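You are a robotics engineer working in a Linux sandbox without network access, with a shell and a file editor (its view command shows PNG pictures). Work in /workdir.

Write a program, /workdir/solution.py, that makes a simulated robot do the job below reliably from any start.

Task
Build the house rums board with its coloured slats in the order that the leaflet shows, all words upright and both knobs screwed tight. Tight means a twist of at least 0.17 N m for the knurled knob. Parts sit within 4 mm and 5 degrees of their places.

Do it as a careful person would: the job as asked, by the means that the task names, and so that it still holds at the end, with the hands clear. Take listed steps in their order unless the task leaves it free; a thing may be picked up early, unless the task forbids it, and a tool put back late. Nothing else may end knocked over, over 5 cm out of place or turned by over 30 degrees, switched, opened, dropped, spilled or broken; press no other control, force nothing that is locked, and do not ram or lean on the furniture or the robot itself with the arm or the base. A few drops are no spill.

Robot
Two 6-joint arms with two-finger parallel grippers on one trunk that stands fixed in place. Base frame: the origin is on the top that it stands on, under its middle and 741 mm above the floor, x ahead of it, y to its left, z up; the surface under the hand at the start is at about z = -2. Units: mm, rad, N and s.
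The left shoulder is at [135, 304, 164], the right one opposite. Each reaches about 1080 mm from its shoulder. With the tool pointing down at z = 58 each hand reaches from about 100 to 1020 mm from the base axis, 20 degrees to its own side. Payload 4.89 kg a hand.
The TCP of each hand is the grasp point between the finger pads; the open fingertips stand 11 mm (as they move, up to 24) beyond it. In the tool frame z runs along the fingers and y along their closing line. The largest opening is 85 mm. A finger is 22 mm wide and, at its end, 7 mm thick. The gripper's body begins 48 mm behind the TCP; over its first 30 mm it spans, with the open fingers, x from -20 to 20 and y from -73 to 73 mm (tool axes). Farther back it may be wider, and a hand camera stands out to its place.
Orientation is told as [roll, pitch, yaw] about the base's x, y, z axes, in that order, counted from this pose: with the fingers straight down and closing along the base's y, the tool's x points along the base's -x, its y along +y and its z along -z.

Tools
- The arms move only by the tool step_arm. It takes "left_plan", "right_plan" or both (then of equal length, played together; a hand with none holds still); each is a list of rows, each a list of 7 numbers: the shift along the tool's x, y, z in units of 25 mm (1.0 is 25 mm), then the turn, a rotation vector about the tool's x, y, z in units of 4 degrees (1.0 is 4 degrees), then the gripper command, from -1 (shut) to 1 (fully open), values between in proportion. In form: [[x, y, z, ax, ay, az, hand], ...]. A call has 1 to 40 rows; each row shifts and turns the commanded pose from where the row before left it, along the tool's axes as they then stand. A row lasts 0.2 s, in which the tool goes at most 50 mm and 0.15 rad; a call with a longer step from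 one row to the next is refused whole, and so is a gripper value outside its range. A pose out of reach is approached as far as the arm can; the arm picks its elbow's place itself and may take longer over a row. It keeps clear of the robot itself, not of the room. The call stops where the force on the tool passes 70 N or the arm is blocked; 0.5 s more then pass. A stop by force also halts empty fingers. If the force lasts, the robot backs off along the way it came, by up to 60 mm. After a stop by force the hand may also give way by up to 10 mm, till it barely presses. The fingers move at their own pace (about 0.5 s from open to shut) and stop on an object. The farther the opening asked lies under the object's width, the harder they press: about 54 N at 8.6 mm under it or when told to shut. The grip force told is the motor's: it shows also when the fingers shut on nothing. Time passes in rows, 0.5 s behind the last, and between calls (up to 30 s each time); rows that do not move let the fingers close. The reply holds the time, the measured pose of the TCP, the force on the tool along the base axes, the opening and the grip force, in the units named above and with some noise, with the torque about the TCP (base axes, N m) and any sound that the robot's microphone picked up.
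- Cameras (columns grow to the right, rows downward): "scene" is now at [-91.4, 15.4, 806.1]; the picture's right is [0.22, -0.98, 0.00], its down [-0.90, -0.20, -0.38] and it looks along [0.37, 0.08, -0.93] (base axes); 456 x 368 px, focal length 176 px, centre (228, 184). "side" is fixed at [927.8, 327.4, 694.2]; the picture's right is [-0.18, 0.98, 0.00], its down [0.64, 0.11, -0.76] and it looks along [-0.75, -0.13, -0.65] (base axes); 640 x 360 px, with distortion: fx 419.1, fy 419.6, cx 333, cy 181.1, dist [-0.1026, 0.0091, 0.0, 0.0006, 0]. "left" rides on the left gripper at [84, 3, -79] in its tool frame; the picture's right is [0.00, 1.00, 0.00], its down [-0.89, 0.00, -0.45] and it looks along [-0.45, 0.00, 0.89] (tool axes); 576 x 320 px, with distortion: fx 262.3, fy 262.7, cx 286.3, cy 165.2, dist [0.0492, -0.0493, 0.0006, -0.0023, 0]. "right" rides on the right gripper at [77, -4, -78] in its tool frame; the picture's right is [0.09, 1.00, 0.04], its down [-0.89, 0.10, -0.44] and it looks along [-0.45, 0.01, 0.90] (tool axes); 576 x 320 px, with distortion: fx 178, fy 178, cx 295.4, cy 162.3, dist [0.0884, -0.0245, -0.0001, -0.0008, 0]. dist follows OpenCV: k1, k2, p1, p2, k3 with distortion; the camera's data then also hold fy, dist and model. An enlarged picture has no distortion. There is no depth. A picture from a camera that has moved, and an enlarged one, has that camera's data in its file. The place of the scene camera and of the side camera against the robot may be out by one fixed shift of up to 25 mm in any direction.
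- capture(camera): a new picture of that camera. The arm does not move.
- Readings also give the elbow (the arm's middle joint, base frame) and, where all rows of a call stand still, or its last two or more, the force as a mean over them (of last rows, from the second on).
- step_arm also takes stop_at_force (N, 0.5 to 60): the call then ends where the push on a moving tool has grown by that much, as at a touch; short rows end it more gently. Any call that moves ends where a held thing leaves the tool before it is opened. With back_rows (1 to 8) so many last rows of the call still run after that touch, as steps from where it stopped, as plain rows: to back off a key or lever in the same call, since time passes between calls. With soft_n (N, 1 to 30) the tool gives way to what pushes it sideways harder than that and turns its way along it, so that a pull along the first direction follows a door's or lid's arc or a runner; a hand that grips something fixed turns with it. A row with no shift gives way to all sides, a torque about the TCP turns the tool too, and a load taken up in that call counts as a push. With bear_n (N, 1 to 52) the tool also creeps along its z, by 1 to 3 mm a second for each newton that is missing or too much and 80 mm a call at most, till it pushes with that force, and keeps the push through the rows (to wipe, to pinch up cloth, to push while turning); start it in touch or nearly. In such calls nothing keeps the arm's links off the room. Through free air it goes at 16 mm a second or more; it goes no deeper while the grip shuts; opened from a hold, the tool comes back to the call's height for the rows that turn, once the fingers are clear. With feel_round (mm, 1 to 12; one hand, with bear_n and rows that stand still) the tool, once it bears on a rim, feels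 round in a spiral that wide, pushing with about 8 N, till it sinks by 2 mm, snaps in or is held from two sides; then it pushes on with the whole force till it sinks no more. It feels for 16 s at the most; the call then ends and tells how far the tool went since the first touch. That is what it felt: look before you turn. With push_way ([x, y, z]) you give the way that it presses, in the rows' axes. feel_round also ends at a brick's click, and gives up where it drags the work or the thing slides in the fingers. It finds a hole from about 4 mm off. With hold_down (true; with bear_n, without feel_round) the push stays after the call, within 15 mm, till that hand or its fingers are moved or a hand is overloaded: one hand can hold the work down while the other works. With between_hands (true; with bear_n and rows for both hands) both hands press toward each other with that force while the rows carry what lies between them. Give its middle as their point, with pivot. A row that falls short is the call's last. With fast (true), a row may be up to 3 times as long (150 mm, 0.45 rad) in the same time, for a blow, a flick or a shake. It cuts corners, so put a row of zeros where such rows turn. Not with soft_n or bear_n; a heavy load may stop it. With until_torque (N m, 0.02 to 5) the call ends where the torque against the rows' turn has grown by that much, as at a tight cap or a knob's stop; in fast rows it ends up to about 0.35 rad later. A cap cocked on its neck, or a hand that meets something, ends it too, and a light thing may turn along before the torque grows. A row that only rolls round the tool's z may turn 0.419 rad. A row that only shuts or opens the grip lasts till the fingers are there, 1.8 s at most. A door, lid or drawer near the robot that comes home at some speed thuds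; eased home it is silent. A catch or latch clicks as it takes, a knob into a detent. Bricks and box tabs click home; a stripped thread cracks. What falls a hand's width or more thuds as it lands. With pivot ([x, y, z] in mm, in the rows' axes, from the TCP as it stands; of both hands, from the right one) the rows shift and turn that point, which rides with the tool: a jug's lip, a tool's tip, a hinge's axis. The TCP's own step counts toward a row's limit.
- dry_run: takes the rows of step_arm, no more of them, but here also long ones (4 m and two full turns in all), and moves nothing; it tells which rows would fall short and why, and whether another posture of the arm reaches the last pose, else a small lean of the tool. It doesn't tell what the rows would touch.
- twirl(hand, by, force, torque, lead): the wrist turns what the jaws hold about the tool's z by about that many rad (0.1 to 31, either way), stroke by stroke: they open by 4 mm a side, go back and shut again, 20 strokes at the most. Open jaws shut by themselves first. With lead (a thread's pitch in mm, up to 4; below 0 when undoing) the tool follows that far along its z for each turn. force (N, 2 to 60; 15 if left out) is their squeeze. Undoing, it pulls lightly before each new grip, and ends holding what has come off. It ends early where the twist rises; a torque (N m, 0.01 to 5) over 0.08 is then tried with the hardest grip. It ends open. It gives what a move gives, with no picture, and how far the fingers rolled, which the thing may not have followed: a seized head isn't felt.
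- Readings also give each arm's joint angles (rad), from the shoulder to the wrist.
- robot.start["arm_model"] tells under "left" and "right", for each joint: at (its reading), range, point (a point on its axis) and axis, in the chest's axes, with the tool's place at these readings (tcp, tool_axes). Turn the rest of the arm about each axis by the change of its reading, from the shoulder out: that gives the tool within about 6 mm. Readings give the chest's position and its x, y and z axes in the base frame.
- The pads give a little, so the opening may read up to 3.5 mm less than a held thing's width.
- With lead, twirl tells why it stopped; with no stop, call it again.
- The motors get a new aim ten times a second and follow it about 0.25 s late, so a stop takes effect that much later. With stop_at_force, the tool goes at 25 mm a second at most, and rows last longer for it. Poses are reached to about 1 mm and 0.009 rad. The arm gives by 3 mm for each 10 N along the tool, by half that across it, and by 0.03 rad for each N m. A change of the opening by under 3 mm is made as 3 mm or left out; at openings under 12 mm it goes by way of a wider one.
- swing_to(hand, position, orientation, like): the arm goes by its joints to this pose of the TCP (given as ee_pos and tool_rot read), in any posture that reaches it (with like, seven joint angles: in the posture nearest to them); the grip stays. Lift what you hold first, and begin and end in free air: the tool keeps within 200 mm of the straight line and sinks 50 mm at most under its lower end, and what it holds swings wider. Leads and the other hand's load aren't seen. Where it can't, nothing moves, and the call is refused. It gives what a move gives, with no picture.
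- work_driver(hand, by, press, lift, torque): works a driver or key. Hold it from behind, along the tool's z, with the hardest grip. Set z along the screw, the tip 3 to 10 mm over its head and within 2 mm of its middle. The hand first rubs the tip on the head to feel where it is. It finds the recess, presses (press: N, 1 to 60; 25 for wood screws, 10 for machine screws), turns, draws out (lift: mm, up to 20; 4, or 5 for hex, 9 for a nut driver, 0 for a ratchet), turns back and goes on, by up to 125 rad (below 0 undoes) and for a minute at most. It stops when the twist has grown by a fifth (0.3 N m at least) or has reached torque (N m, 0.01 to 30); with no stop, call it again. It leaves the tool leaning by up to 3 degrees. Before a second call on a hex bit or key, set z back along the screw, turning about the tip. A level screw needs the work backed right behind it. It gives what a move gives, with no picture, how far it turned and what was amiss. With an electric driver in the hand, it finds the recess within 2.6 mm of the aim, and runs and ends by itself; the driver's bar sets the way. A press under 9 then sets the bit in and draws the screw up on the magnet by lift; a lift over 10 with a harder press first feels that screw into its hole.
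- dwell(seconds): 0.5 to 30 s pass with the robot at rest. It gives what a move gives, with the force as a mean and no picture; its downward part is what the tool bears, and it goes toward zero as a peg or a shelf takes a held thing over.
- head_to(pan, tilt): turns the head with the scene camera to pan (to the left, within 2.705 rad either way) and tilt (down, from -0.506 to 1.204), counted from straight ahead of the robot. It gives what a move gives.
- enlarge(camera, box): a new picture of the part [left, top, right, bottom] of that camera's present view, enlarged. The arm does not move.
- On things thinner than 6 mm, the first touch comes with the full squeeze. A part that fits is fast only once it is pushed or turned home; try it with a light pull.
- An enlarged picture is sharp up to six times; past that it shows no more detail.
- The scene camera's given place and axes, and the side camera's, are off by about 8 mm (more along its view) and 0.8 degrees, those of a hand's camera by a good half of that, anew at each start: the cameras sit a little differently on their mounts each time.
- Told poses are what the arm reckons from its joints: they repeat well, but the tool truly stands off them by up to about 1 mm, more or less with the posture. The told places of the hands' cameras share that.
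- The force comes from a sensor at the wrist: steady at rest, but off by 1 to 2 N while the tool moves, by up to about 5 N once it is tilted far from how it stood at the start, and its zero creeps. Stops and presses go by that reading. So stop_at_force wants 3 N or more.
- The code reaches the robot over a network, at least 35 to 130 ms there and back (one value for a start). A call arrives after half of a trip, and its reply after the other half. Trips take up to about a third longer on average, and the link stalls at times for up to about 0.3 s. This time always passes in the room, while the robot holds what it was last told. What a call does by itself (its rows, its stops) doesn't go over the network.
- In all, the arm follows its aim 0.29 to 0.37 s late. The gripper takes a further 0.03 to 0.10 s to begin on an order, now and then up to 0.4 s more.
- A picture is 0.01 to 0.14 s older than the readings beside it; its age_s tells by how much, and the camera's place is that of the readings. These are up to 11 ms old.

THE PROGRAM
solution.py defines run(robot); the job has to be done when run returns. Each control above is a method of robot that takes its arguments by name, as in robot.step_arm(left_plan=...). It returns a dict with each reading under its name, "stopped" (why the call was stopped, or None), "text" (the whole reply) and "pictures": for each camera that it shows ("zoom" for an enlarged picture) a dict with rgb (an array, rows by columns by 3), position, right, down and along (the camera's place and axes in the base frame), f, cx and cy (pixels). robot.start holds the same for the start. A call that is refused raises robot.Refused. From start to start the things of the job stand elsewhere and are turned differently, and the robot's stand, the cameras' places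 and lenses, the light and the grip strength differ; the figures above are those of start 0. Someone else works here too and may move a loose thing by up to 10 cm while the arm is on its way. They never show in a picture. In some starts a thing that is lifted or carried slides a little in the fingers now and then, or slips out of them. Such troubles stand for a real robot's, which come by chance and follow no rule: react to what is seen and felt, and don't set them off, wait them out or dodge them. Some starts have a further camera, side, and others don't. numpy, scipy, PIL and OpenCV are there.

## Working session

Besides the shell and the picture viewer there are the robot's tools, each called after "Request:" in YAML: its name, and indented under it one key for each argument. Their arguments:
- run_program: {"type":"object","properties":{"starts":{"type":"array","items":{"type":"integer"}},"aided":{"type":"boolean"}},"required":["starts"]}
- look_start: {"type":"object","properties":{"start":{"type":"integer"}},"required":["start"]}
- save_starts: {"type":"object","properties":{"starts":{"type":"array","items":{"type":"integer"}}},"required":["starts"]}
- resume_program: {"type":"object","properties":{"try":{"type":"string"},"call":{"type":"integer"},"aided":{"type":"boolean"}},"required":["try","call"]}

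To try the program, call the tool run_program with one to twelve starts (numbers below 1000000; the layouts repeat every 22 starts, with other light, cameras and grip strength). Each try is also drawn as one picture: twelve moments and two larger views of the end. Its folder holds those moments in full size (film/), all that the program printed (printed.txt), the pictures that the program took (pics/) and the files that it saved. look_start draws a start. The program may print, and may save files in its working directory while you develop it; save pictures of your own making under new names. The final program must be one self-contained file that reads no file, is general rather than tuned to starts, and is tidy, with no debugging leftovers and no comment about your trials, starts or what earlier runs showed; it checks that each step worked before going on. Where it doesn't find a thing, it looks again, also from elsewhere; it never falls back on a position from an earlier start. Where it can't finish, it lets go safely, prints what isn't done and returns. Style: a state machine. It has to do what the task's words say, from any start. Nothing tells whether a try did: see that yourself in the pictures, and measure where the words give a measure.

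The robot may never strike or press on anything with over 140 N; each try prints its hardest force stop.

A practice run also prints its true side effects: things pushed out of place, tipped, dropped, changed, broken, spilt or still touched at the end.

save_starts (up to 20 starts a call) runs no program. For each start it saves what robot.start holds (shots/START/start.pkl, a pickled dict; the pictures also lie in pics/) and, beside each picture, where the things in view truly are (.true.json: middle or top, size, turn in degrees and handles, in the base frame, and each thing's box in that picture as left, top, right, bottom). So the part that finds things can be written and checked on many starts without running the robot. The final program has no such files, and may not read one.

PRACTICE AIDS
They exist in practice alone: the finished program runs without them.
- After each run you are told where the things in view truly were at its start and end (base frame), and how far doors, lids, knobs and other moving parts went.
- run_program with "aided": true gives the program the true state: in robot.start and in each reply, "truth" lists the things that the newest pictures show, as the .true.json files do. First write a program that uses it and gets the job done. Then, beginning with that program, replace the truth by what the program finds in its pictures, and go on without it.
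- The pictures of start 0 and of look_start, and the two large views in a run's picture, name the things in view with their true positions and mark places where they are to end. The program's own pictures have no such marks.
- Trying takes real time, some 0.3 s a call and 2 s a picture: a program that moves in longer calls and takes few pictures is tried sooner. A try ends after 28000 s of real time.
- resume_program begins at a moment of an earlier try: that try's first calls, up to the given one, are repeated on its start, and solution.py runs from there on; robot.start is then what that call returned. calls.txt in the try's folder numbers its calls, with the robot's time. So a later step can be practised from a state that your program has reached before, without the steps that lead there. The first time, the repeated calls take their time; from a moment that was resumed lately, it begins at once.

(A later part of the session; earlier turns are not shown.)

Request:
run_program:
  starts: [0,2,3,4,5,6,8,9,10,12,14,15]
  aided: true

```text
start 0: the program ran to its end; ended at 40 s after 15 calls; force stops 0; side effects: none; picture: runs/018_start0/film.png
truly, at the start (base frame, mm): board foot middle [329.0, 148.0, 18.0], turned 171.0 degrees; grooved post middle [304.0, -142.0, 112.0], turned 79.0 degrees; grooved post middle [371.0, -155.0, 112.0], turned -101.0 degrees; banana slat middle [323.0, 397.0, 19.0], turned -82.0 degrees; coffee slat middle [447.0, 414.0, 19.0], turned 98.0 degrees; coconut slat middle [488.0, 420.0, 19.0], turned 98.0 degrees; mint slat middle [364.0, 402.0, 19.0], turned -82.0 degrees; hibiscus slat middle [405.0, 408.0, 19.0], turned 98.0 degrees; title rail middle [33.0, 135.0, 12.0], turned 149.0 degrees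; knurled knob middle [462.0, -12.0, 7.0], turned -138.0 degrees; knurled knob middle [215.0, 26.0, 7.0], turned -76.0 degrees; leaflet middle [658.0, 135.0, 133.0], turned -91.0 degrees; post block middle [338.0, -148.0, 15.0], turned -101.0 degrees; slat block middle [405.0, 408.0, 5.0], turned -82.0 degrees
truly, at the end (base frame, mm): board foot middle [329.0, 148.0, 18.0], turned 171.0 degrees; grooved post middle [304.0, -142.0, 112.0], turned 79.0 degrees; grooved post middle [371.0, -155.0, 112.0], turned -101.0 degrees; banana slat middle [323.0, 397.0, 19.0], turned -82.0 degrees; coffee slat middle [447.0, 414.0, 19.0], turned 98.0 degrees; coconut slat middle [488.0, 420.0, 19.0], turned 98.0 degrees; mint slat middle [364.0, 402.0, 19.0], turned -82.0 degrees; hibiscus slat middle [405.0, 408.0, 19.0], turned 98.0 degrees; title rail middle [33.0, 135.0, 12.0], turned 149.0 degrees; knurled knob middle [462.0, -12.0, 7.0], turned -138.0 degrees; knurled knob middle [215.0, 26.0, 7.0], turned -76.0 degrees; post block middle [338.0, -148.0, 15.0], turned -101.0 degrees; leaflet middle [658.0, 135.0, 133.0], turned -91.0 degrees; slat block middle [405.0, 408.0, 5.0], turned -82.0 degrees
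!! 15 calibrate the right arm: stopped in row 16 (right hand): the arm was blocked (forearm on something outside); the commanded pose is now the measured one
calls 15 t 40 real 80 cpu 14

start 2: the program ran to its end; ended at 586 s after 255 calls; force stops 1, the hardest at 84 N; side effects: board rail is still touched; picture: runs/018_start2/film.png
truly, at the start (base frame, mm): board foot middle [364.0, 14.0, 13.0], turned -79.0 degrees; grooved post middle [399.0, -293.0, 111.0], turned 104.0 degrees; grooved post middle [468.0, -276.0, 111.0], turned 102.0 degrees; mint slat middle [374.0, 248.0, 14.0], turned 84.0 degrees; hibiscus slat middle [246.0, 261.0, 14.0], turned 84.0 degrees; coconut slat middle [289.0, 257.0, 14.0], turned 84.0 degrees; banana slat middle [332.0, 253.0, 14.0], turned -96.0 degrees; coffee slat middle [203.0, 265.0, 14.0], turned -96.0 degrees; title rail middle [170.0, -246.0, 7.0], turned -89.0 degrees; knurled knob middle [529.0, 48.0, 2.0], turned -67.0 degrees; knurled knob middle [539.0, -55.0, 2.0], turned 23.0 degrees; leaflet middle [704.0, 57.0, 115.0], turned -91.0 degrees; post block middle [433.0, -285.0, 10.0], turned -76.0 degrees; slat block middle [289.0, 257.0, 0.0], turned -96.0 degrees
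truly, at the end (base frame, mm): board foot middle [461.0, -33.0, 13.0], turned -155.0 degrees; grooved post middle [536.0, 3.0, 111.0], turned -155.0 degrees; grooved post middle [385.0, -68.0, 111.0], turned 25.0 degrees; mint slat middle [460.0, -33.0, 48.0], turned 25.0 degrees; hibiscus slat middle [460.0, -33.0, 77.0], turned 25.0 degrees; coconut slat middle [460.0, -33.0, 107.0], turned 25.0 degrees; banana slat middle [460.0, -33.0, 136.0], turned -155.0 degrees; coffee slat middle [460.0, -33.0, 165.0], turned -154.0 degrees; title rail middle [460.0, -32.0, 197.0], turned -155.0 degrees; knurled knob middle [381.0, -69.0, 220.0], turned -78.0 degrees; knurled knob middle [542.0, -62.0, 2.0], turned 24.0 degrees; leaflet middle [704.0, 57.0, 115.0], turned -91.0 degrees; post block middle [433.0, -285.0, 10.0], turned -76.0 degrees; slat block middle [288.0, 257.0, 0.0], turned -95.0 degrees
!! 255 approach knob 2 the right arm: stopped in row 32 (right hand): the force on the tool passed its limit at 84 N (the readings are from after the stop); the commanded pose is now the measured one
calls 255 t 586 real 740 cpu 41

start 3: the program ran to its end; ended at 311 s after 182 calls; force stops 0; side effects: board banana is still touched; picture: runs/018_start3/film.png
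truly, at the start (base frame, mm): board foot middle [396.0, 71.0, 17.0], turned 41.0 degrees; grooved post middle [309.0, -211.0, 112.0], turned 116.0 degrees; grooved post middle [371.0, -180.0, 112.0], turned -64.0 degrees; mint slat middle [382.0, 378.0, 18.0], turned 78.0 degrees; hibiscus slat middle [341.0, 386.0, 18.0], turned 78.0 degrees; coconut slat middle [464.0, 360.0, 18.0], turned 78.0 degrees; banana slat middle [423.0, 369.0, 18.0], turned -102.0 degrees; coffee slat middle [300.0, 395.0, 18.0], turned -102.0 degrees; title rail middle [123.0, 186.0, 11.0], turned 93.0 degrees; knurled knob middle [215.0, -58.0, 6.0], turned -175.0 degrees; knurled knob middle [287.0, -61.0, 6.0], turned -150.0 degrees; slat block middle [382.0, 378.0, 4.0], turned -102.0 degrees; leaflet middle [659.0, 167.0, 121.0], turned -87.0 degrees; post block middle [340.0, -195.0, 14.0], turned -64.0 degrees
truly, at the end (base frame, mm): board foot middle [396.0, 71.0, 17.0], turned 41.0 degrees; grooved post middle [458.0, 125.0, 112.0], turned -139.0 degrees; grooved post middle [335.0, 17.0, 112.0], turned 41.0 degrees; mint slat middle [395.0, 70.0, 51.0], turned 41.0 degrees; hibiscus slat middle [396.0, 71.0, 80.0], turned 41.0 degrees; coconut slat middle [397.0, 72.0, 108.0], turned 41.0 degrees; banana slat middle [399.0, 70.0, 165.0], turned -140.0 degrees; coffee slat middle [301.0, 395.0, 18.0], turned -102.0 degrees; title rail middle [123.0, 186.0, 11.0], turned 93.0 degrees; knurled knob middle [215.0, -58.0, 6.0], turned -175.0 degrees; knurled knob middle [287.0, -61.0, 6.0], turned -150.0 degrees; leaflet middle [659.0, 167.0, 121.0], turned -87.0 degrees; post block middle [340.0, -195.0, 14.0], turned -64.0 degrees; slat block middle [383.0, 378.0,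 4.0], turned -102.0 degrees
!! 182 insert slat 4 the slat does not go in
calls 182 t 311 real 385 cpu 36

start 4: the program ran to its end; ended at 814 s after 267 calls; force stops 0; side effects: none; picture: runs/018_start4/film.png
truly, at the start (base frame, mm): board foot middle [330.0, 96.0, 18.0], turned -68.0 degrees; grooved post middle [351.0, -161.0, 117.0], turned 98.0 degrees; grooved post middle [422.0, -151.0, 117.0], turned -82.0 degrees; mint slat middle [422.0, 422.0, 19.0], turned -80.0 degrees; coffee slat middle [465.0, 429.0, 19.0], turned -80.0 degrees; coconut slat middle [378.0, 414.0, 19.0], turned 100.0 degrees; banana slat middle [335.0, 407.0, 19.0], turned -80.0 degrees; hibiscus slat middle [292.0, 399.0, 19.0], turned -80.0 degrees; title rail middle [127.0, 82.0, 12.0], turned 62.0 degrees; knurled knob middle [184.0, -153.0, 7.0], turned -152.0 degrees; knurled knob middle [507.0, 129.0, 7.0], turned -177.0 degrees; slat block middle [378.0, 414.0, 5.0], turned -80.0 degrees; post block middle [386.0, -156.0, 15.0], turned -82.0 degrees; leaflet middle [662.0, 66.0, 124.0], turned -89.0 degrees
truly, at the end (base frame, mm): board foot middle [454.0, -4.0, 18.0], turned 170.0 degrees; grooved post middle [539.0, -18.0, 117.0], turned 170.0 degrees; grooved post middle [370.0, 10.0, 117.0], turned -10.0 degrees; mint slat middle [456.0, -4.0, 54.0], turned -10.0 degrees; coffee slat middle [454.0, -4.0, 84.0], turned -10.0 degrees; coconut slat middle [453.0, -4.0, 113.0], turned 170.0 degrees; banana slat middle [453.0, -4.0, 143.0], turned -10.0 degrees; hibiscus slat middle [453.0, -4.0, 173.0], turned 170.0 degrees; title rail middle [454.0, -4.0, 205.0], turned -10.0 degrees; knurled knob middle [366.0, 11.0, 229.0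], turned -9.0 degrees; knurled knob middle [561.0, -126.0, 7.0], turned 37.0 degrees; leaflet middle [677.0, 65.0, 124.0], turned -88.0 degrees; slat block middle [380.0, 415.0, 5.0], turned -80.0 degrees
!! 267 approach knob 2 the knob is not where it was
calls 267 t 814 real 1091 cpu 42

start 5: the program ran to its end; ended at 150 s after 76 calls; force stops 0; side effects: board post is still touched; picture: runs/018_start5/film.png
truly, at the start (base frame, mm): board foot middle [170.0, 25.0, 17.0], turned -93.0 degrees; grooved post middle [346.0, -120.0, 118.0], turned 49.0 degrees; grooved post middle [401.0, -167.0, 118.0], turned -131.0 degrees; banana slat middle [289.0, 303.0, 18.0], turned 97.0 degrees; coffee slat middle [333.0, 308.0, 18.0], turned 97.0 degrees; coconut slat middle [201.0, 293.0, 18.0], turned 97.0 degrees; hibiscus slat middle [245.0, 298.0, 18.0], turned 97.0 degrees; mint slat middle [377.0, 313.0, 18.0], turned 97.0 degrees; title rail middle [402.0, 44.0, 11.0], turned -101.0 degrees; knurled knob middle [213.0, -367.0, 5.0], turned 69.0 degrees; knurled knob middle [347.0, -299.0, 5.0], turned 84.0 degrees; leaflet middle [632.0, -58.0, 123.0], turned -92.0 degrees; post block middle [373.0, -143.0, 14.0], turned -131.0 degrees; slat block middle [289.0, 303.0, 4.0], turned -83.0 degrees
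truly, at the end (base frame, mm): board foot middle [170.0, 25.0, 17.0], turned -93.0 degrees; grooved post middle [346.0, -120.0, 118.0], turned 49.0 degrees; grooved post middle [164.0, -61.0, 139.0], turned 87.0 degrees; banana slat middle [289.0, 303.0, 18.0], turned 97.0 degrees; coffee slat middle [333.0, 308.0, 18.0], turned 97.0 degrees; coconut slat middle [201.0, 293.0, 18.0], turned 97.0 degrees; hibiscus slat middle [245.0, 298.0, 18.0], turned 97.0 degrees; mint slat middle [377.0, 313.0, 18.0], turned 97.0 degrees; title rail middle [402.0, 44.0, 11.0], turned -101.0 degrees; knurled knob middle [213.0, -367.0, 5.0], turned 69.0 degrees; knurled knob middle [347.0, -299.0, 5.0], turned 84.0 degrees; post block middle [373.0, -144.0, 14.0], turned -131.0 degrees; slat block middle [289.0, 303.0, 4.0], turned -83.0 degrees
!! 76 insert post 1 the post does not go in
calls 76 t 150 real 210 cpu 32

start 6: the program ran to its end; ended at 57 s after 24 calls; force stops 0; side effects: none; picture: runs/018_start6/film.png
truly, at the start (base frame, mm): board foot middle [358.0, 99.0, 19.0], turned -87.0 degrees; grooved post middle [125.0, -171.0, 116.0], turned 74.0 degrees; grooved post middle [193.0, -191.0, 116.0], turned -106.0 degrees; banana slat middle [393.0, 386.0, 20.0], turned 95.0 degrees; coffee slat middle [307.0, 379.0, 20.0], turned 95.0 degrees; coconut slat middle [221.0, 371.0, 20.0], turned -85.0 degrees; hibiscus slat middle [264.0, 375.0, 20.0], turned 95.0 degrees; mint slat middle [350.0, 382.0, 20.0], turned -85.0 degrees; title rail middle [83.0, 138.0, 13.0], turned 146.0 degrees; knurled knob middle [353.0, -183.0, 7.0], turned -82.0 degrees; knurled knob middle [416.0, -56.0, 7.0], turned -71.0 degrees; leaflet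 middle [589.0, 113.0, 133.0], turned -93.0 degrees; slat block middle [307.0, 379.0, 6.0], turned -85.0 degrees; post block middle [159.0, -181.0, 16.0], turned -106.0 degrees
truly, at the end (base frame, mm): board foot middle [358.0, 99.0, 19.0], turned -87.0 degrees; grooved post middle [125.0, -171.0, 116.0], turned 74.0 degrees; grooved post middle [193.0, -191.0, 116.0], turned -106.0 degrees; banana slat middle [393.0, 386.0, 20.0], turned 95.0 degrees; coffee slat middle [307.0, 379.0, 20.0], turned 95.0 degrees; coconut slat middle [221.0, 371.0, 20.0], turned -85.0 degrees; hibiscus slat middle [264.0, 375.0, 20.0], turned 95.0 degrees; mint slat middle [350.0, 382.0, 20.0], turned -85.0 degrees; title rail middle [83.0, 138.0, 13.0], turned 146.0 degrees; knurled knob middle [353.0, -183.0, 7.0], turned -82.0 degrees; knurled knob middle [416.0, -56.0, 7.0], turned -71.0 degrees; leaflet middle [589.0, 113.0, 133.0], turned -93.0 degrees; slat block middle [307.0, 379.0, 6.0], turned -85.0 degrees; post block middle [159.0, -181.0, 16.0], turned -106.0 degrees
!! 24 calibrate the foot is not where it was
calls 24 t 57 real 97 cpu 16

start 8: the program ran to its end; ended at 263 s after 145 calls; force stops 0; side effects: none; picture: runs/018_start8/film.png
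truly, at the start (base frame, mm): board foot middle [421.0, 142.0, 19.0], turned -120.0 degrees; grooved post middle [213.0, -94.0, 116.0], turned 75.0 degrees; grooved post middle [281.0, -112.0, 116.0], turned -105.0 degrees; coffee slat middle [386.0, 393.0, 20.0], turned 62.0 degrees; coconut slat middle [424.0, 373.0, 20.0], turned -118.0 degrees; mint slat middle [272.0, 454.0, 20.0], turned 62.0 degrees; hibiscus slat middle [310.0, 434.0, 20.0], turned 62.0 degrees; banana slat middle [348.0, 413.0, 20.0], turned -118.0 degrees; title rail middle [200.0, 134.0, 13.0], turned -77.0 degrees; knurled knob middle [369.0, -37.0, 8.0], turned 1.0 degrees; knurled knob middle [382.0, -215.0, 8.0], turned 58.0 degrees; slat block middle [348.0, 413.0, 6.0], turned -118.0 degrees; leaflet middle [673.0, 148.0, 133.0], turned -98.0 degrees; post block middle [247.0, -103.0, 16.0], turned -105.0 degrees
truly, at the end (base frame, mm): board foot middle [421.0, 142.0, 19.0], turned -120.0 degrees; grooved post middle [462.0, 215.0, 116.0], turned -120.0 degrees; grooved post middle [380.0, 69.0, 116.0], turned 61.0 degrees; coffee slat middle [420.0, 141.0, 54.0], turned 60.0 degrees; coconut slat middle [420.0, 142.0, 83.0], turned -120.0 degrees; mint slat middle [271.0, 454.0, 20.0], turned 62.0 degrees; hibiscus slat middle [309.0, 434.0, 20.0], turned 62.0 degrees; banana slat middle [347.0, 414.0, 20.0], turned -118.0 degrees; title rail middle [200.0, 134.0, 13.0], turned -77.0 degrees; knurled knob middle [369.0, -37.0, 8.0], turned 1.0 degrees; knurled knob middle [382.0, -215.0, 8.0], turned 58.0 degrees; leaflet middle [673.0, 148.0, 133.0], turned -98.0 degrees; slat block middle [347.0, 414.0, 6.0], turned -118.0 degrees; post block middle [247.0, -103.0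, 16.0], turned -105.0 degrees
!! 145 choose slat 3 no arm reaches the slat
calls 145 t 263 real 343 cpu 35

start 9: the program ran to its end; ended at 42 s after 16 calls; force stops 1, the hardest at 117 N; side effects: none; picture: runs/018_start9/film.png
truly, at the start (base frame, mm): board foot middle [358.0, 0.0, 13.0], turned 77.0 degrees; grooved post middle [339.0, -280.0, 107.0], turned 132.0 degrees; grooved post middle [389.0, -235.0, 107.0], turned -48.0 degrees; banana slat middle [217.0, 220.0, 14.0], turned 81.0 degrees; coffee slat middle [135.0, 233.0, 14.0], turned -99.0 degrees; coconut slat middle [94.0, 239.0, 14.0], turned -99.0 degrees; mint slat middle [53.0, 246.0, 14.0], turned 81.0 degrees; hibiscus slat middle [176.0, 226.0, 14.0], turned -99.0 degrees; title rail middle [167.0, 7.0, 7.0], turned -46.0 degrees; knurled knob middle [121.0, -243.0, 2.0], turned -10.0 degrees; knurled knob middle [356.0, -160.0, 2.0], turned -149.0 degrees; leaflet middle [621.0, 0.0, 118.0], turned -84.0 degrees; post block middle [364.0, -258.0, 10.0], turned -48.0 degrees
truly, at the end (base frame, mm): board foot middle [358.0, 0.0, 13.0], turned 77.0 degrees; grooved post middle [339.0, -280.0, 107.0], turned 132.0 degrees; grooved post middle [389.0, -235.0, 107.0], turned -48.0 degrees; banana slat middle [217.0, 220.0, 14.0], turned 81.0 degrees; coffee slat middle [135.0, 233.0, 14.0], turned -99.0 degrees; coconut slat middle [94.0, 239.0, 14.0], turned -99.0 degrees; mint slat middle [53.0, 246.0, 14.0], turned 81.0 degrees; hibiscus slat middle [176.0, 226.0, 14.0], turned -99.0 degrees; title rail middle [167.0, 7.0, 7.0], turned -46.0 degrees; knurled knob middle [121.0, -243.0, 2.0], turned -10.0 degrees; knurled knob middle [356.0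, -160.0, 2.0], turned -149.0 degrees; post block middle [364.0, -258.0, 10.0], turned -48.0 degrees; slat block middle [135.0, 233.0, 0.0], turned -99.0 degrees; leaflet middle [621.0, 0.0, 118.0], turned -84.0 degrees
!! 16 calibrate the right arm: stopped in row 1 (right hand): the force on the tool passed its limit at 117 N (the readings are from after the stop); the commanded pose is now the measured one
calls 16 t 42 real 90 cpu 14

start 10: the program ran to its end; ended at 187 s after 101 calls; force stops 0; side effects: board post is still touched; picture: runs/018_start10/film.png
truly, at the start (base frame, mm): board foot middle [387.0, -94.0, 13.0], turned -137.0 degrees; grooved post middle [414.0, -416.0, 114.0], turned -58.0 degrees; grooved post middle [477.0, -380.0, 114.0], turned -60.0 degrees; mint slat middle [386.0, 185.0, 14.0], turned -97.0 degrees; hibiscus slat middle [211.0, 207.0, 14.0], turned -97.0 degrees; coconut slat middle [343.0, 190.0, 14.0], turned -97.0 degrees; banana slat middle [299.0, 196.0, 14.0], turned -97.0 degrees; coffee slat middle [255.0, 201.0, 14.0], turned 83.0 degrees; title rail middle [92.0, -159.0, 7.0], turned -124.0 degrees; knurled knob middle [234.0, -94.0, 2.0], turned 168.0 degrees; knurled knob middle [341.0, -255.0, 2.0], turned 13.0 degrees; leaflet middle [665.0, -65.0, 129.0], turned -89.0 degrees; post block middle [445.0, -398.0, 10.0], turned -60.0 degrees; slat block middle [299.0, 196.0, 0.0], turned -97.0 degrees
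truly, at the end (base frame, mm): board foot middle [387.0, -94.0, 13.0], turned -137.0 degrees; grooved post middle [450.0, -35.0, 114.0], turned -137.0 degrees; grooved post middle [324.0, -152.0, 114.0], turned 43.0 degrees; mint slat middle [386.0, 185.0, 14.0], turned -97.0 degrees; hibiscus slat middle [211.0, 207.0, 14.0], turned -97.0 degrees; coconut slat middle [343.0, 190.0, 14.0], turned -97.0 degrees; banana slat middle [299.0, 196.0, 14.0], turned -97.0 degrees; coffee slat middle [255.0, 201.0, 14.0], turned 83.0 degrees; title rail middle [92.0, -159.0, 7.0], turned -124.0 degrees; knurled knob middle [234.0, -94.0, 2.0], turned 168.0 degrees; knurled knob middle [341.0, -255.0, 2.0], turned 13.0 degrees; leaflet middle [665.0, -65.0, 129.0], turned -89.0 degrees; slat block middle [299.0, 196.0, 0.0], turned -97.0 degrees; post block middle [445.0, -397.0, 10.0], turned -60.0 degrees
!! 101 insert post 2 the post does not go in
calls 101 t 187 real 250 cpu 33

start 12: the program ran to its end; ended at 381 s after 219 calls; force stops 0; side effects: the hand isn't clear of board rail; picture: runs/018_start12/film.png
truly, at the start (base frame, mm): board foot middle [288.0, -2.0, 15.0], turned 88.0 degrees; grooved post middle [384.0, -135.0, 110.0], turned -92.0 degrees; grooved post middle [452.0, -134.0, 110.0], turned -89.0 degrees; hibiscus slat middle [267.0, 242.0, 16.0], turned 85.0 degrees; mint slat middle [184.0, 249.0, 16.0], turned 85.0 degrees; banana slat middle [350.0, 235.0, 16.0], turned 85.0 degrees; coconut slat middle [309.0, 239.0, 16.0], turned -95.0 degrees; coffee slat middle [226.0, 245.0, 16.0], turned -95.0 degrees; title rail middle [139.0, 30.0, 10.0], turned 80.0 degrees; knurled knob middle [463.0, 46.0,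 4.0], turned -67.0 degrees; knurled knob middle [357.0, -244.0, 4.0], turned -140.0 degrees; leaflet middle [638.0, -25.0, 128.0], turned -96.0 degrees; post block middle [418.0, -134.0, 13.0], turned -89.0 degrees; slat block middle [267.0, 242.0, 3.0], turned -95.0 degrees
truly, at the end (base frame, mm): board foot middle [288.0, -2.0, 15.0], turned 88.0 degrees; grooved post middle [291.0, 79.0, 110.0], turned -92.0 degrees; grooved post middle [285.0, -83.0, 110.0], turned 88.0 degrees; hibiscus slat middle [288.0, -4.0, 49.0], turned 88.0 degrees; mint slat middle [288.0, -1.0, 78.0], turned 87.0 degrees; banana slat middle [288.0, -2.0, 106.0], turned 87.0 degrees; coconut slat middle [288.0, -2.0, 134.0], turned -93.0 degrees; coffee slat middle [288.0, -1.0, 163.0], turned -92.0 degrees; title rail middle [131.0, 30.0, 10.0], turned 80.0 degrees; knurled knob middle [463.0, 46.0, 4.0], turned -67.0 degrees; knurled knob middle [357.0, -244.0, 4.0], turned -140.0 degrees; slat block middle [266.0, 242.0, 3.0], turned -95.0 degrees; post block middle [418.0, -135.0, 13.0], turned -90.0 degrees
!! 219 grasp rail the right arm: stopped in row 7 (right hand): the held thing left the tool; the commanded pose is now the measured one
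calls 219 t 381 real 460 cpu 38

start 14: the program ran to its end; ended at 212 s after 100 calls; force stops 0; side effects: board post is still touched; picture: runs/018_start14/film.png
truly, at the start (base frame, mm): board foot middle [365.0, 153.0, 15.0], turned -139.0 degrees; grooved post middle [242.0, -140.0, 110.0], turned 64.0 degrees; grooved post middle [304.0, -169.0, 110.0], turned -116.0 degrees; mint slat middle [438.0, 419.0, 15.0], turned 65.0 degrees; hibiscus slat middle [324.0, 472.0, 15.0], turned -115.0 degrees; coconut slat middle [400.0, 437.0, 15.0], turned 65.0 degrees; banana slat middle [476.0, 401.0, 15.0], turned 65.0 degrees; coffee slat middle [362.0, 454.0, 15.0], turned -115.0 degrees; title rail middle [100.0, 205.0, 9.0], turned -112.0 degrees; knurled knob middle [504.0, -88.0, 4.0], turned -116.0 degrees; knurled knob middle [457.0, -27.0, 4.0], turned 40.0 degrees; slat block middle [400.0, 437.0, 2.0], turned -115.0 degrees; leaflet middle [658.0, 12.0, 138.0], turned -95.0 degrees; post block middle [273.0, -155.0, 12.0], turned -116.0 degrees
truly, at the end (base frame, mm): board foot middle [365.0, 153.0, 15.0], turned -139.0 degrees; grooved post middle [426.0, 205.0, 142.0], turned -139.0 degrees; grooved post middle [304.0, 99.0, 110.0], turned 42.0 degrees; mint slat middle [438.0, 419.0, 15.0], turned 65.0 degrees; hibiscus slat middle [324.0, 472.0, 15.0], turned -115.0 degrees; coconut slat middle [400.0, 437.0, 15.0], turned 65.0 degrees; banana slat middle [476.0, 401.0, 15.0], turned 65.0 degrees; coffee slat middle [362.0, 454.0, 15.0], turned -115.0 degrees; title rail middle [100.0, 205.0, 9.0], turned -112.0 degrees; knurled knob middle [504.0, -88.0, 4.0], turned -116.0 degrees; knurled knob middle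 [457.0, -27.0, 4.0], turned 40.0 degrees; slat block middle [400.0, 437.0, 2.0], turned -115.0 degrees; leaflet middle [658.0, 12.0, 138.0], turned -95.0 degrees; post block middle [273.0, -155.0, 12.0], turned -116.0 degrees
!! 100 insert post 2 the post does not go in
calls 100 t 212 real 279 cpu 32

start 15: the program ran to its end; ended at 179 s after 92 calls; force stops 0; side effects: board post is still touched; picture: runs/018_start15/film.png
truly, at the start (base frame, mm): board foot middle [376.0, 24.0, 14.0], turned -98.0 degrees; grooved post middle [361.0, -252.0, 109.0], turned 98.0 degrees; grooved post middle [429.0, -242.0, 109.0], turned -82.0 degrees; hibiscus slat middle [500.0, 295.0, 15.0], turned 96.0 degrees; coffee slat middle [334.0, 279.0, 15.0], turned 96.0 degrees; coconut slat middle [458.0, 291.0, 15.0], turned 96.0 degrees; banana slat middle [375.0, 283.0, 15.0], turned 96.0 degrees; mint slat middle [417.0, 287.0, 15.0], turned 96.0 degrees; title rail middle [201.0, -72.0, 8.0], turned 78.0 degrees; knurled knob middle [440.0, -60.0, 3.0], turned -173.0 degrees; knurled knob middle [376.0, -152.0, 3.0], turned -162.0 degrees; leaflet middle [663.0, -129.0, 120.0], turned -92.0 degrees; post block middle [395.0, -247.0, 11.0], turned -82.0 degrees; slat block middle [417.0, 287.0, 2.0], turned -84.0 degrees
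truly, at the end (base frame, mm): board foot middle [376.0, 24.0, 14.0], turned -99.0 degrees; grooved post middle [388.0, 103.0, 141.0], turned -99.0 degrees; grooved post middle [364.0, -56.0, 109.0], turned 82.0 degrees; hibiscus slat middle [500.0, 295.0, 15.0], turned 96.0 degrees; coffee slat middle [334.0, 279.0, 15.0], turned 96.0 degrees; coconut slat middle [458.0, 291.0, 15.0], turned 96.0 degrees; banana slat middle [375.0, 283.0, 15.0], turned 96.0 degrees; mint slat middle [417.0, 287.0, 15.0], turned 96.0 degrees; title rail middle [201.0, -72.0, 8.0], turned 78.0 degrees; knurled knob middle [440.0, -60.0, 3.0], turned -173.0 degrees; knurled knob middle [376.0, -152.0, 3.0], turned -162.0 degrees; slat block middle [417.0, 287.0, 2.0], turned -84.0 degrees; leaflet middle [663.0, -129.0, 120.0], turned -92.0 degrees; post block middle [395.0, -247.0, 11.0], turned -82.0 degrees
!! 92 insert post 2 the post met something on its way down
calls 92 t 179 real 249 cpu 32
```

```bash
cd /workdir && wc -l dev/src/*.py && ls
```

```text
  116 dev/src/10_geometry.py
  142 dev/src/20_parts.py
  149 dev/src/30_camera.py
  129 dev/src/40_fit.py
  141 dev/src/50_bench.py
  194 dev/src/60_arm.py
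   78 dev/src/70_steps.py
  279 dev/src/80_job.py
 1228 total
__pycache__
dev
pics
runs
shots
solution.py
start0
```

```bash
cd /workdir && cat dev/src/10_geometry.py dev/src/20_parts.py dev/src/30_camera.py
```

```text
"""Builds the house rums board: two posts, five slats in the leaflet's order, the rail, two knobs.

Every part is a small solid model whose edges are matched to the pictures. The head camera gives
the rough places, the hand cameras the exact ones. One arm works at a time while the other stands
upright, out of the way. The job itself is the state machine in class Job. Units: mm, rad, N.
"""
import itertools
from collections import namedtuple

import cv2
import numpy as np
from scipy import ndimage
from scipy.optimize import linear_sum_assignment
from scipy.spatial.transform import Rotation

# ------------------------------------------------------------------------------------ geometry

X, Y, Z = np.eye(3)


def turn(vector):
    return Rotation.from_rotvec(vector).as_matrix()


def turn_vector(matrix):
    return Rotation.from_matrix(matrix).as_rotvec()


def heading(angle):
    return np.array([np.cos(angle), np.sin(angle), 0.0])


def wrap(angle):
    return (angle + np.pi) % (2 * np.pi) - np.pi


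def length(vectors):
    return np.linalg.norm(vectors, axis=-1)


def unit(vectors):
    return vectors / np.maximum(length(vectors), 1e-9)[..., None]


def level(vector):
    return vector * [1, 1, 0]


class Pose:
    """A place p and axes R (columns). pose @ other chains poses, pose(points) maps points."""

    def __init__(self, p=(0, 0, 0), R=np.eye(3)):
        self.p, self.R = np.array(p, float), np.array(R, float)

    def __matmul__(self, other):
        return Pose(self(other.p), self.R @ other.R)

    def __call__(self, points):
        return np.asarray(points, float) @ self.R.T + self.p

    def inverse(self):
        return Pose(-self.R.T @ self.p, self.R.T)

    def shifted(self, vector):
        return Pose(self.p + vector, self.R)

    def turned(self, vector, about):
        rotation = turn(vector)
        return Pose(about + rotation @ (self.p - about), rotation @ self.R)

    def toward(self, other, share):
        return Pose(self.p + share * (other.p - self.p),
                    self.R @ turn(share * turn_vector(self.R.T @ other.R)))

    def angle_to(self, other):
        return length(turn_vector(self.R.T @ other.R))

    @property
    def yaw(self):
        return np.arctan2(self.R[1, 0], self.R[0, 0])


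def upright(place, yaw=0.0):
    return Pose(place, turn(yaw * Z))


def fingers_down(place, yaw=0.0):
    return Pose(place, turn(yaw * Z) @ np.diag([-1.0, 1.0, -1.0]))


class Box:
    """A solid block between two corners, given in the axes of a pose."""

    def __init__(self, pose, low, high):
        low, high = np.array(low, float), np.array(high, float)
        self.inward = (pose @ Pose((low + high) / 2)).inverse()
        self.half = abs(high - low) / 2

    @property
    def corners(self):
        return self.inward.inverse()(self.half * list(itertools.product((-1, 1), repeat=3)))

    def distance(self, points):
        beyond = abs(self.inward(points)) - self.half
        return length(np.maximum(beyond, 0)) + np.minimum(beyond.max(-1), 0)

    def hides(self, points, eye):
        """Which of the points the block hides from the eye; those on its near faces stay seen."""
        start = self.inward(eye)
        ray = self.inward(points) - start
        ray[abs(ray) < 1e-9] = 1e-9
        a, b = (0.15 - self.half - start) / ray, (self.half - 0.15 - start) / ray
        enter, leave = np.minimum(a, b).max(-1), np.maximum(a, b).min(-1)
        return (enter < leave) & (enter < 1) & (leave > 0)


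# --------------------------------------------------------------------------------------- parts
# Measures of a kit of size 1. A part's origin is the middle of its underside.

FOOT_HEIGHT, SOCKET_PLACE, SOCKET_FLOOR = 41.1, 83.8, 6.9
POST_HEIGHT, STUD_TOP, STUD_PLACE = 182.0, 221.0, -4.2
SLAT_LENGTH, SLAT_THICKNESS, SLAT_HEIGHT = 156.7, 7.0, 29.3
SLOT_PITCH, SLOT_FLOOR, POST_PITCH = 43.0, 6.5, 71.0
RAIL_HEIGHT, KNOB_HEIGHT, KNOB_WIDTH = 29.3, 18.8, 24.0


def rectangle(x_size, y_size, z, x=0.0, y=0.0):
    signs = np.array([(-1, -1, 0), (1, -1, 0), (1, 1, 0), (-1, 1, 0), (-1, -1, 0)])
    return signs * [x_size / 2, y_size / 2, 0] + [x, y, z]


def circle(radius, z, x=0.0, count=16):
    return np.array([radius * heading(angle) + [x, 0, z] for angle in np.linspace(0, 2 * np.pi, count + 1)])


def prism(top):
    """The edges of the body under a closed outline."""
    return [top, level(top), *np.stack([top, level(top)], 1)[1:]]


def block(x_size, y_size, z_size):
    return (-x_size / 2, -y_size / 2, 0), (x_size / 2, y_size / 2, z_size)


class Shape:
    """A model: blocks that fill it, points along its sharp edges, and its round bodies."""

    def __init__(self, blocks, lines, rounds=()):
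        self.blocks, self.rounds = np.array(blocks, float), [np.vstack(rings) for rings in rounds]
        self.points, self.tangents = self.dotted(lines)
        every = np.vstack([self.blocks.reshape(-1, 3), *self.rounds])
        self.low, self.high = every.min(0), every.max(0)

    @staticmethod
    def dotted(lines):
        points, tangents = [np.zeros((0, 3))], [np.zeros((0, 3))]
        for line in lines:
            for a, b in itertools.pairwise(np.array(line, float)):
                count = int(np.clip(length(b - a) / 2.5, 1, 30))
                points.append(a + np.outer(np.arange(count) + 0.5, b - a) / count)
                tangents.append(np.tile(unit(b - a), (count, 1)))
        return np.vstack(points), np.vstack(tangents)


def board_shape(size, marks=()):
    return Shape([block(*size)], [*prism(rectangle(*size)), *marks])


def post_shape():
    """The groove faces +x and widens at the top."""
    def section(groove, floor, z):
        half = [(-11.5, 10.75), (11.5, 10.75), (11.5, groove), (floor, groove)]
        return np.array([(x, y, z) for x, y in half] + [(x, -y, z) for x, y in half[::-1]] + [(*half[0], z)])

    bottom, neck, top = section(4.1, 3.5, 0), section(4.1, 3.5, POST_HEIGHT - 10), section(6.2, 2.3, POST_HEIGHT)
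    edges = [(bottom[index], (neck if index in (2, 5) else top)[index]) for index in (0, 1, 2, 5, 6, 7)]
    blocks = [(bottom[7], (2.3, *top[0, 1:])), ((-11.5, 4.1, 0), top[1]), ((-11.5, -4.1, 0), top[6])]
    stud = [circle(radius, z, STUD_PLACE) for radius, z in ((2.85, POST_HEIGHT), (2.85, STUD_TOP - 1), (2, STUD_TOP))]
    return Shape(blocks, [bottom, top, *edges], [stud])


def knob_shape():
    dome = [circle(12.25 * np.cos(angle), 13.8 + (KNOB_HEIGHT - 14.8) * np.sin(angle), count=40)
            for angle in np.linspace(0, 1.4, 6)]
    return Shape([block(15, 15, 13.8)], [dome[0]], [[circle(11.8, 2.7, count=40), *dome]])


FOOT = board_shape((244.8, 94.0, FOOT_HEIGHT),
                   [rectangle(24.5, 22.5, FOOT_HEIGHT, side * SOCKET_PLACE) for side in (-1, 1)])
RAIL = board_shape((207.4, 25.4, RAIL_HEIGHT),
                   [circle(5.3, RAIL_HEIGHT, side * (SOCKET_PLACE - STUD_PLACE)) for side in (-1, 1)])
SLAT = board_shape((SLAT_LENGTH, SLAT_THICKNESS, SLAT_HEIGHT))
SLAT_BLOCK = board_shape((176.2, 211.4, 15.5))
POST_BLOCK = board_shape((70.5, 137.0, 35.2))
POST, KNOB = post_shape(), knob_shape()

# The leaflet leans back. SHEET maps its printed side, from the middle of the lower edge on.
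SHEET = Pose(R=turn(np.radians(61) * X))
LEAFLET = Shape([((-210, 0, -4), (210, 303, 0))], [rectangle(420, 303, 0, 0, 151.5), rectangle(137, 52, 0, 125.5, 46)])


class Part:
    """A thing on the table. It moves with its holder, which is another part or an arm."""

    def __init__(self, name, shape, size, pose=Pose(), holder=None):
        self.name, self.shape, self.size = name, shape, size
        self.local, self.holder = pose, holder

    @property
    def pose(self):
        return self.holder.pose @ self.local if self.holder else self.local

    @pose.setter
    def pose(self, pose):
        self.local = self.holder.pose.inverse() @ pose if self.holder else pose

    def give_to(self, holder):
        pose, self.holder = self.pose, holder
        self.pose = pose

    def at(self, points):
        return self.pose(self.size * points)

    @property
    def middle(self):
        return self.at((self.shape.low + self.shape.high) / 2)

    @property
    def hull(self):
        return Box(self.pose, self.size * self.shape.low, self.size * self.shape.high)

    @property
    def corners(self):
        return self.hull.corners

    @property
    def solids(self):
        return [Box(self.pose, low, high) for low, high in self.size * self.shape.blocks]

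    def outline(self, picture):
        """Points and tangents, in the model's axes, of the edges and of the round bodies' rims."""
        rims = []
        for body in self.shape.rounds:
            order = cv2.convexHull(picture.project(self.at(body)).astype(np.float32), returnPoints=False).ravel()
            rims.append(body[[*order, order[0]]])
        points, tangents = Shape.dotted(rims)
        return np.vstack([self.shape.points, points]), np.vstack([self.shape.tangents, tangents])

    def freedom(self, spread, frame=None):
        """For a fit: the part may shift and turn, in the frame's axes, by about these six amounts."""
        frame = frame or Pose(self.middle)
        relative = frame.inverse() @ self.pose

        def apply(values):
            self.pose = frame @ Pose(values[:3], turn(values[3:])) @ relative
        return apply, spread


# ------------------------------------------------------------------------------------ pictures

def sample(image, pixels):
    """The image's values at pixel places of any shape (..., 2); zero outside."""
    pixels = np.asarray(pixels, np.float32) - np.float32(0.5)
    grid = pixels.reshape(pixels.shape[0], -1, 2)
    values = cv2.remap(image, grid, None, cv2.INTER_LINEAR)
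    return values.reshape(pixels.shape[:-1] + image.shape[2:])


def shades(rgb, blur):
    """Logarithmic lightness, warmth and greenness: their steps don't depend on the light."""
    red, green, blue = cv2.split(np.log(cv2.GaussianBlur(rgb.astype(np.float32), (0, 0), blur) + 14))
    return cv2.merge([(red + green + blue) / 3, red - blue, green - (red + blue) / 2])


def camera_pose(data):
    axes = np.column_stack([data["right"], data["down"], data["along"]])
    return Pose(data["position"], Rotation.from_matrix(axes).as_matrix())


class Picture:
    """A picture with its lens and place. error is the camera's own six numbers of misplacement."""

    def __init__(self, data, error, covers=()):
        self.rgb = np.ascontiguousarray(data["rgb"])
        self.size = np.array(self.rgb.shape[1::-1])
        self.told = camera_pose(data)
        self.error = error
        self.covers = list(covers)
        self.focal = np.array([data["f"], data.get("fy", data["f"])])
        self.centre = np.array([data["cx"], data["cy"]])
        self.distortion = data.get("dist")
        self._slopes = None

    @property
    def pose(self):
        return self.told @ Pose(self.error[:3], turn(self.error[3:]))

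    def project(self, points):
        local = self.pose.inverse()(points)
        flat = local[..., :2] / np.maximum(local[..., 2:], 1.0)
        if self.distortion is not None:
            k1, k2, p1, p2, k3 = self.distortion
            widest = 1.1 * length(self.size / 2 / self.focal)
            x, y = np.moveaxis(flat / np.maximum(length(flat) / widest, 1)[..., None], -1, 0)
            r = x * x + y * y
            flat = flat * (1 + r * (k1 + r * (k2 + r * k3)))[..., None] + np.stack(
                [2 * p1 * x * y + p2 * (r + 2 * x * x), p1 * (r + 2 * y * y) + 2 * p2 * x * y], -1)
        return self.centre + self.focal * flat

    def rays(self, pixels):
        """Viewing directions of pixels, for a picture without distortion."""
        flat = (np.asarray(pixels, float) - self.centre) / self.focal
        return np.concatenate([flat, np.ones_like(flat[..., :1])], -1) @ self.pose.R.T

    def pixels_per_mm(self, points):
        return self.focal[0] / np.maximum(self.pose.inverse()(points)[..., 2], 1.0)

    def shows(self, points, solids=(), margin=4):
        pixels = self.project(points)
        seen = ((pixels > margin) & (pixels < self.size - margin)).all(-1)
        for solid in itertools.chain(self.covers, solids):
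            seen &= ~solid.hides(points, self.pose.p)
        return seen

    @property
    def slopes(self):
        """Gradients of the shades along the columns and the rows."""
        if self._slopes is None:
            image = shades(self.rgb, 0.9)
            image[..., 1:] = 1.6 * cv2.GaussianBlur(image[..., 1:], (0, 0), 0.9)
            self._slopes = [cv2.Sobel(image, -1, *axis, scale=1 / 8) for axis in ((1, 0), (0, 1))]
        return self._slopes

    def shades_at(self, points):
        return sample(shades(self.rgb, 0.6), self.project(points))

    def shade_of(self, points):
        return np.median(self.shades_at(points), 0)


class Camera:
    """The head's camera, or that of an arm."""

    def __init__(self, robot, name, arm=None):
        self.robot, self.name, self.arm = robot, name, arm
        self.error = np.zeros(6)
        self.data = robot.capture(camera=name)["pictures"][name]
        self.mount = arm.pose.inverse() @ camera_pose(self.data) if arm else None

    def _picture(self, data):
        return Picture(data, self.error, self.arm.hand_solids() if self.arm else ())

    def capture(self):
        self.data = self.robot.capture(camera=self.name)["pictures"][self.name]
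        return self._picture(self.data)

    def _frame(self, points, margin, most):
        """The corners of the part of the present view that holds the points."""
        view = Picture(self.data, self.error)
        if self.arm:
            view.told = self.arm.pose @ self.mount
        pixels = np.clip(view.project(points), 0, view.size)
        border = margin * view.pixels_per_mm(points).mean()
        low, high = pixels.min(0) - border, pixels.max(0) + border
        half = view.size / 2 * np.clip(((high - low) / view.size).max(), 1 / most, 1)
        middle = np.clip((low + high) / 2, half, view.size - half)
        return middle - half, middle + half

    def _enlarge(self, low, high):
        box = [float(value) for value in (*low, *high)]
        return self.robot.enlarge(camera=self.name, box=box)["pictures"]["zoom"]

    def close_up(self, points, margin=10.0):
        """A picture enlarged so that it just holds the points, with a margin in mm."""
        low, high = self._frame(points, margin, 6)
        if high[0] - low[0] > 0.85 * self.data["rgb"].shape[1]:
            return self.capture()
        return self._picture(self._enlarge(low, high))

    def mosaic(self, points):
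        """One large picture of the points, joined from four enlarged ones."""
        whole = self.capture()
        low, high = self._frame(points, 0, 3)
        zoom = 1.9 * whole.size[0] / (high - low)[0]
        size = tuple(int(value) for value in zoom * (high - low))
        data = dict(self.data, f=zoom * whole.focal[0])
        data["cx"], data["cy"] = zoom * (whole.centre - low)

        def laid_out(source, image):
            k = data["f"] / source["f"]
            shift = [data[c] - 0.5 - k * (source[c] - 0.5) for c in ("cx", "cy")]
            matrix = np.array([[k, 0, shift[0]], [0, k, shift[1]]])
            return cv2.warpAffine(image.astype(np.float32), matrix, size, borderMode=cv2.BORDER_REPLICATE)

        backdrop = laid_out(self.data, whole.rgb)
        total, weights = 1e-3 * backdrop, 1e-3
        for corner in itertools.product((0, 0.47), repeat=2):
            start = low + corner * (high - low)
            tile = self._enlarge(start, start + 0.53 * (high - low))
            inner = np.pad(np.ones(np.array(tile["rgb"].shape[:2]) - 4), 2)
            weight = laid_out(tile, np.minimum(ndimage.distance_transform_edt(inner), 30))[..., None]
            image = laid_out(tile, tile["rgb"])
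            light, own = (cv2.blur((part + 5) * (weight > 0), (81, 81)) + 1e-3 for part in (backdrop, image))
            total, weights = total + weight * image * light / own, weights + weight
        return self._picture(dict(data, rgb=np.clip(total / weights, 0, 255).astype(np.uint8)))
```

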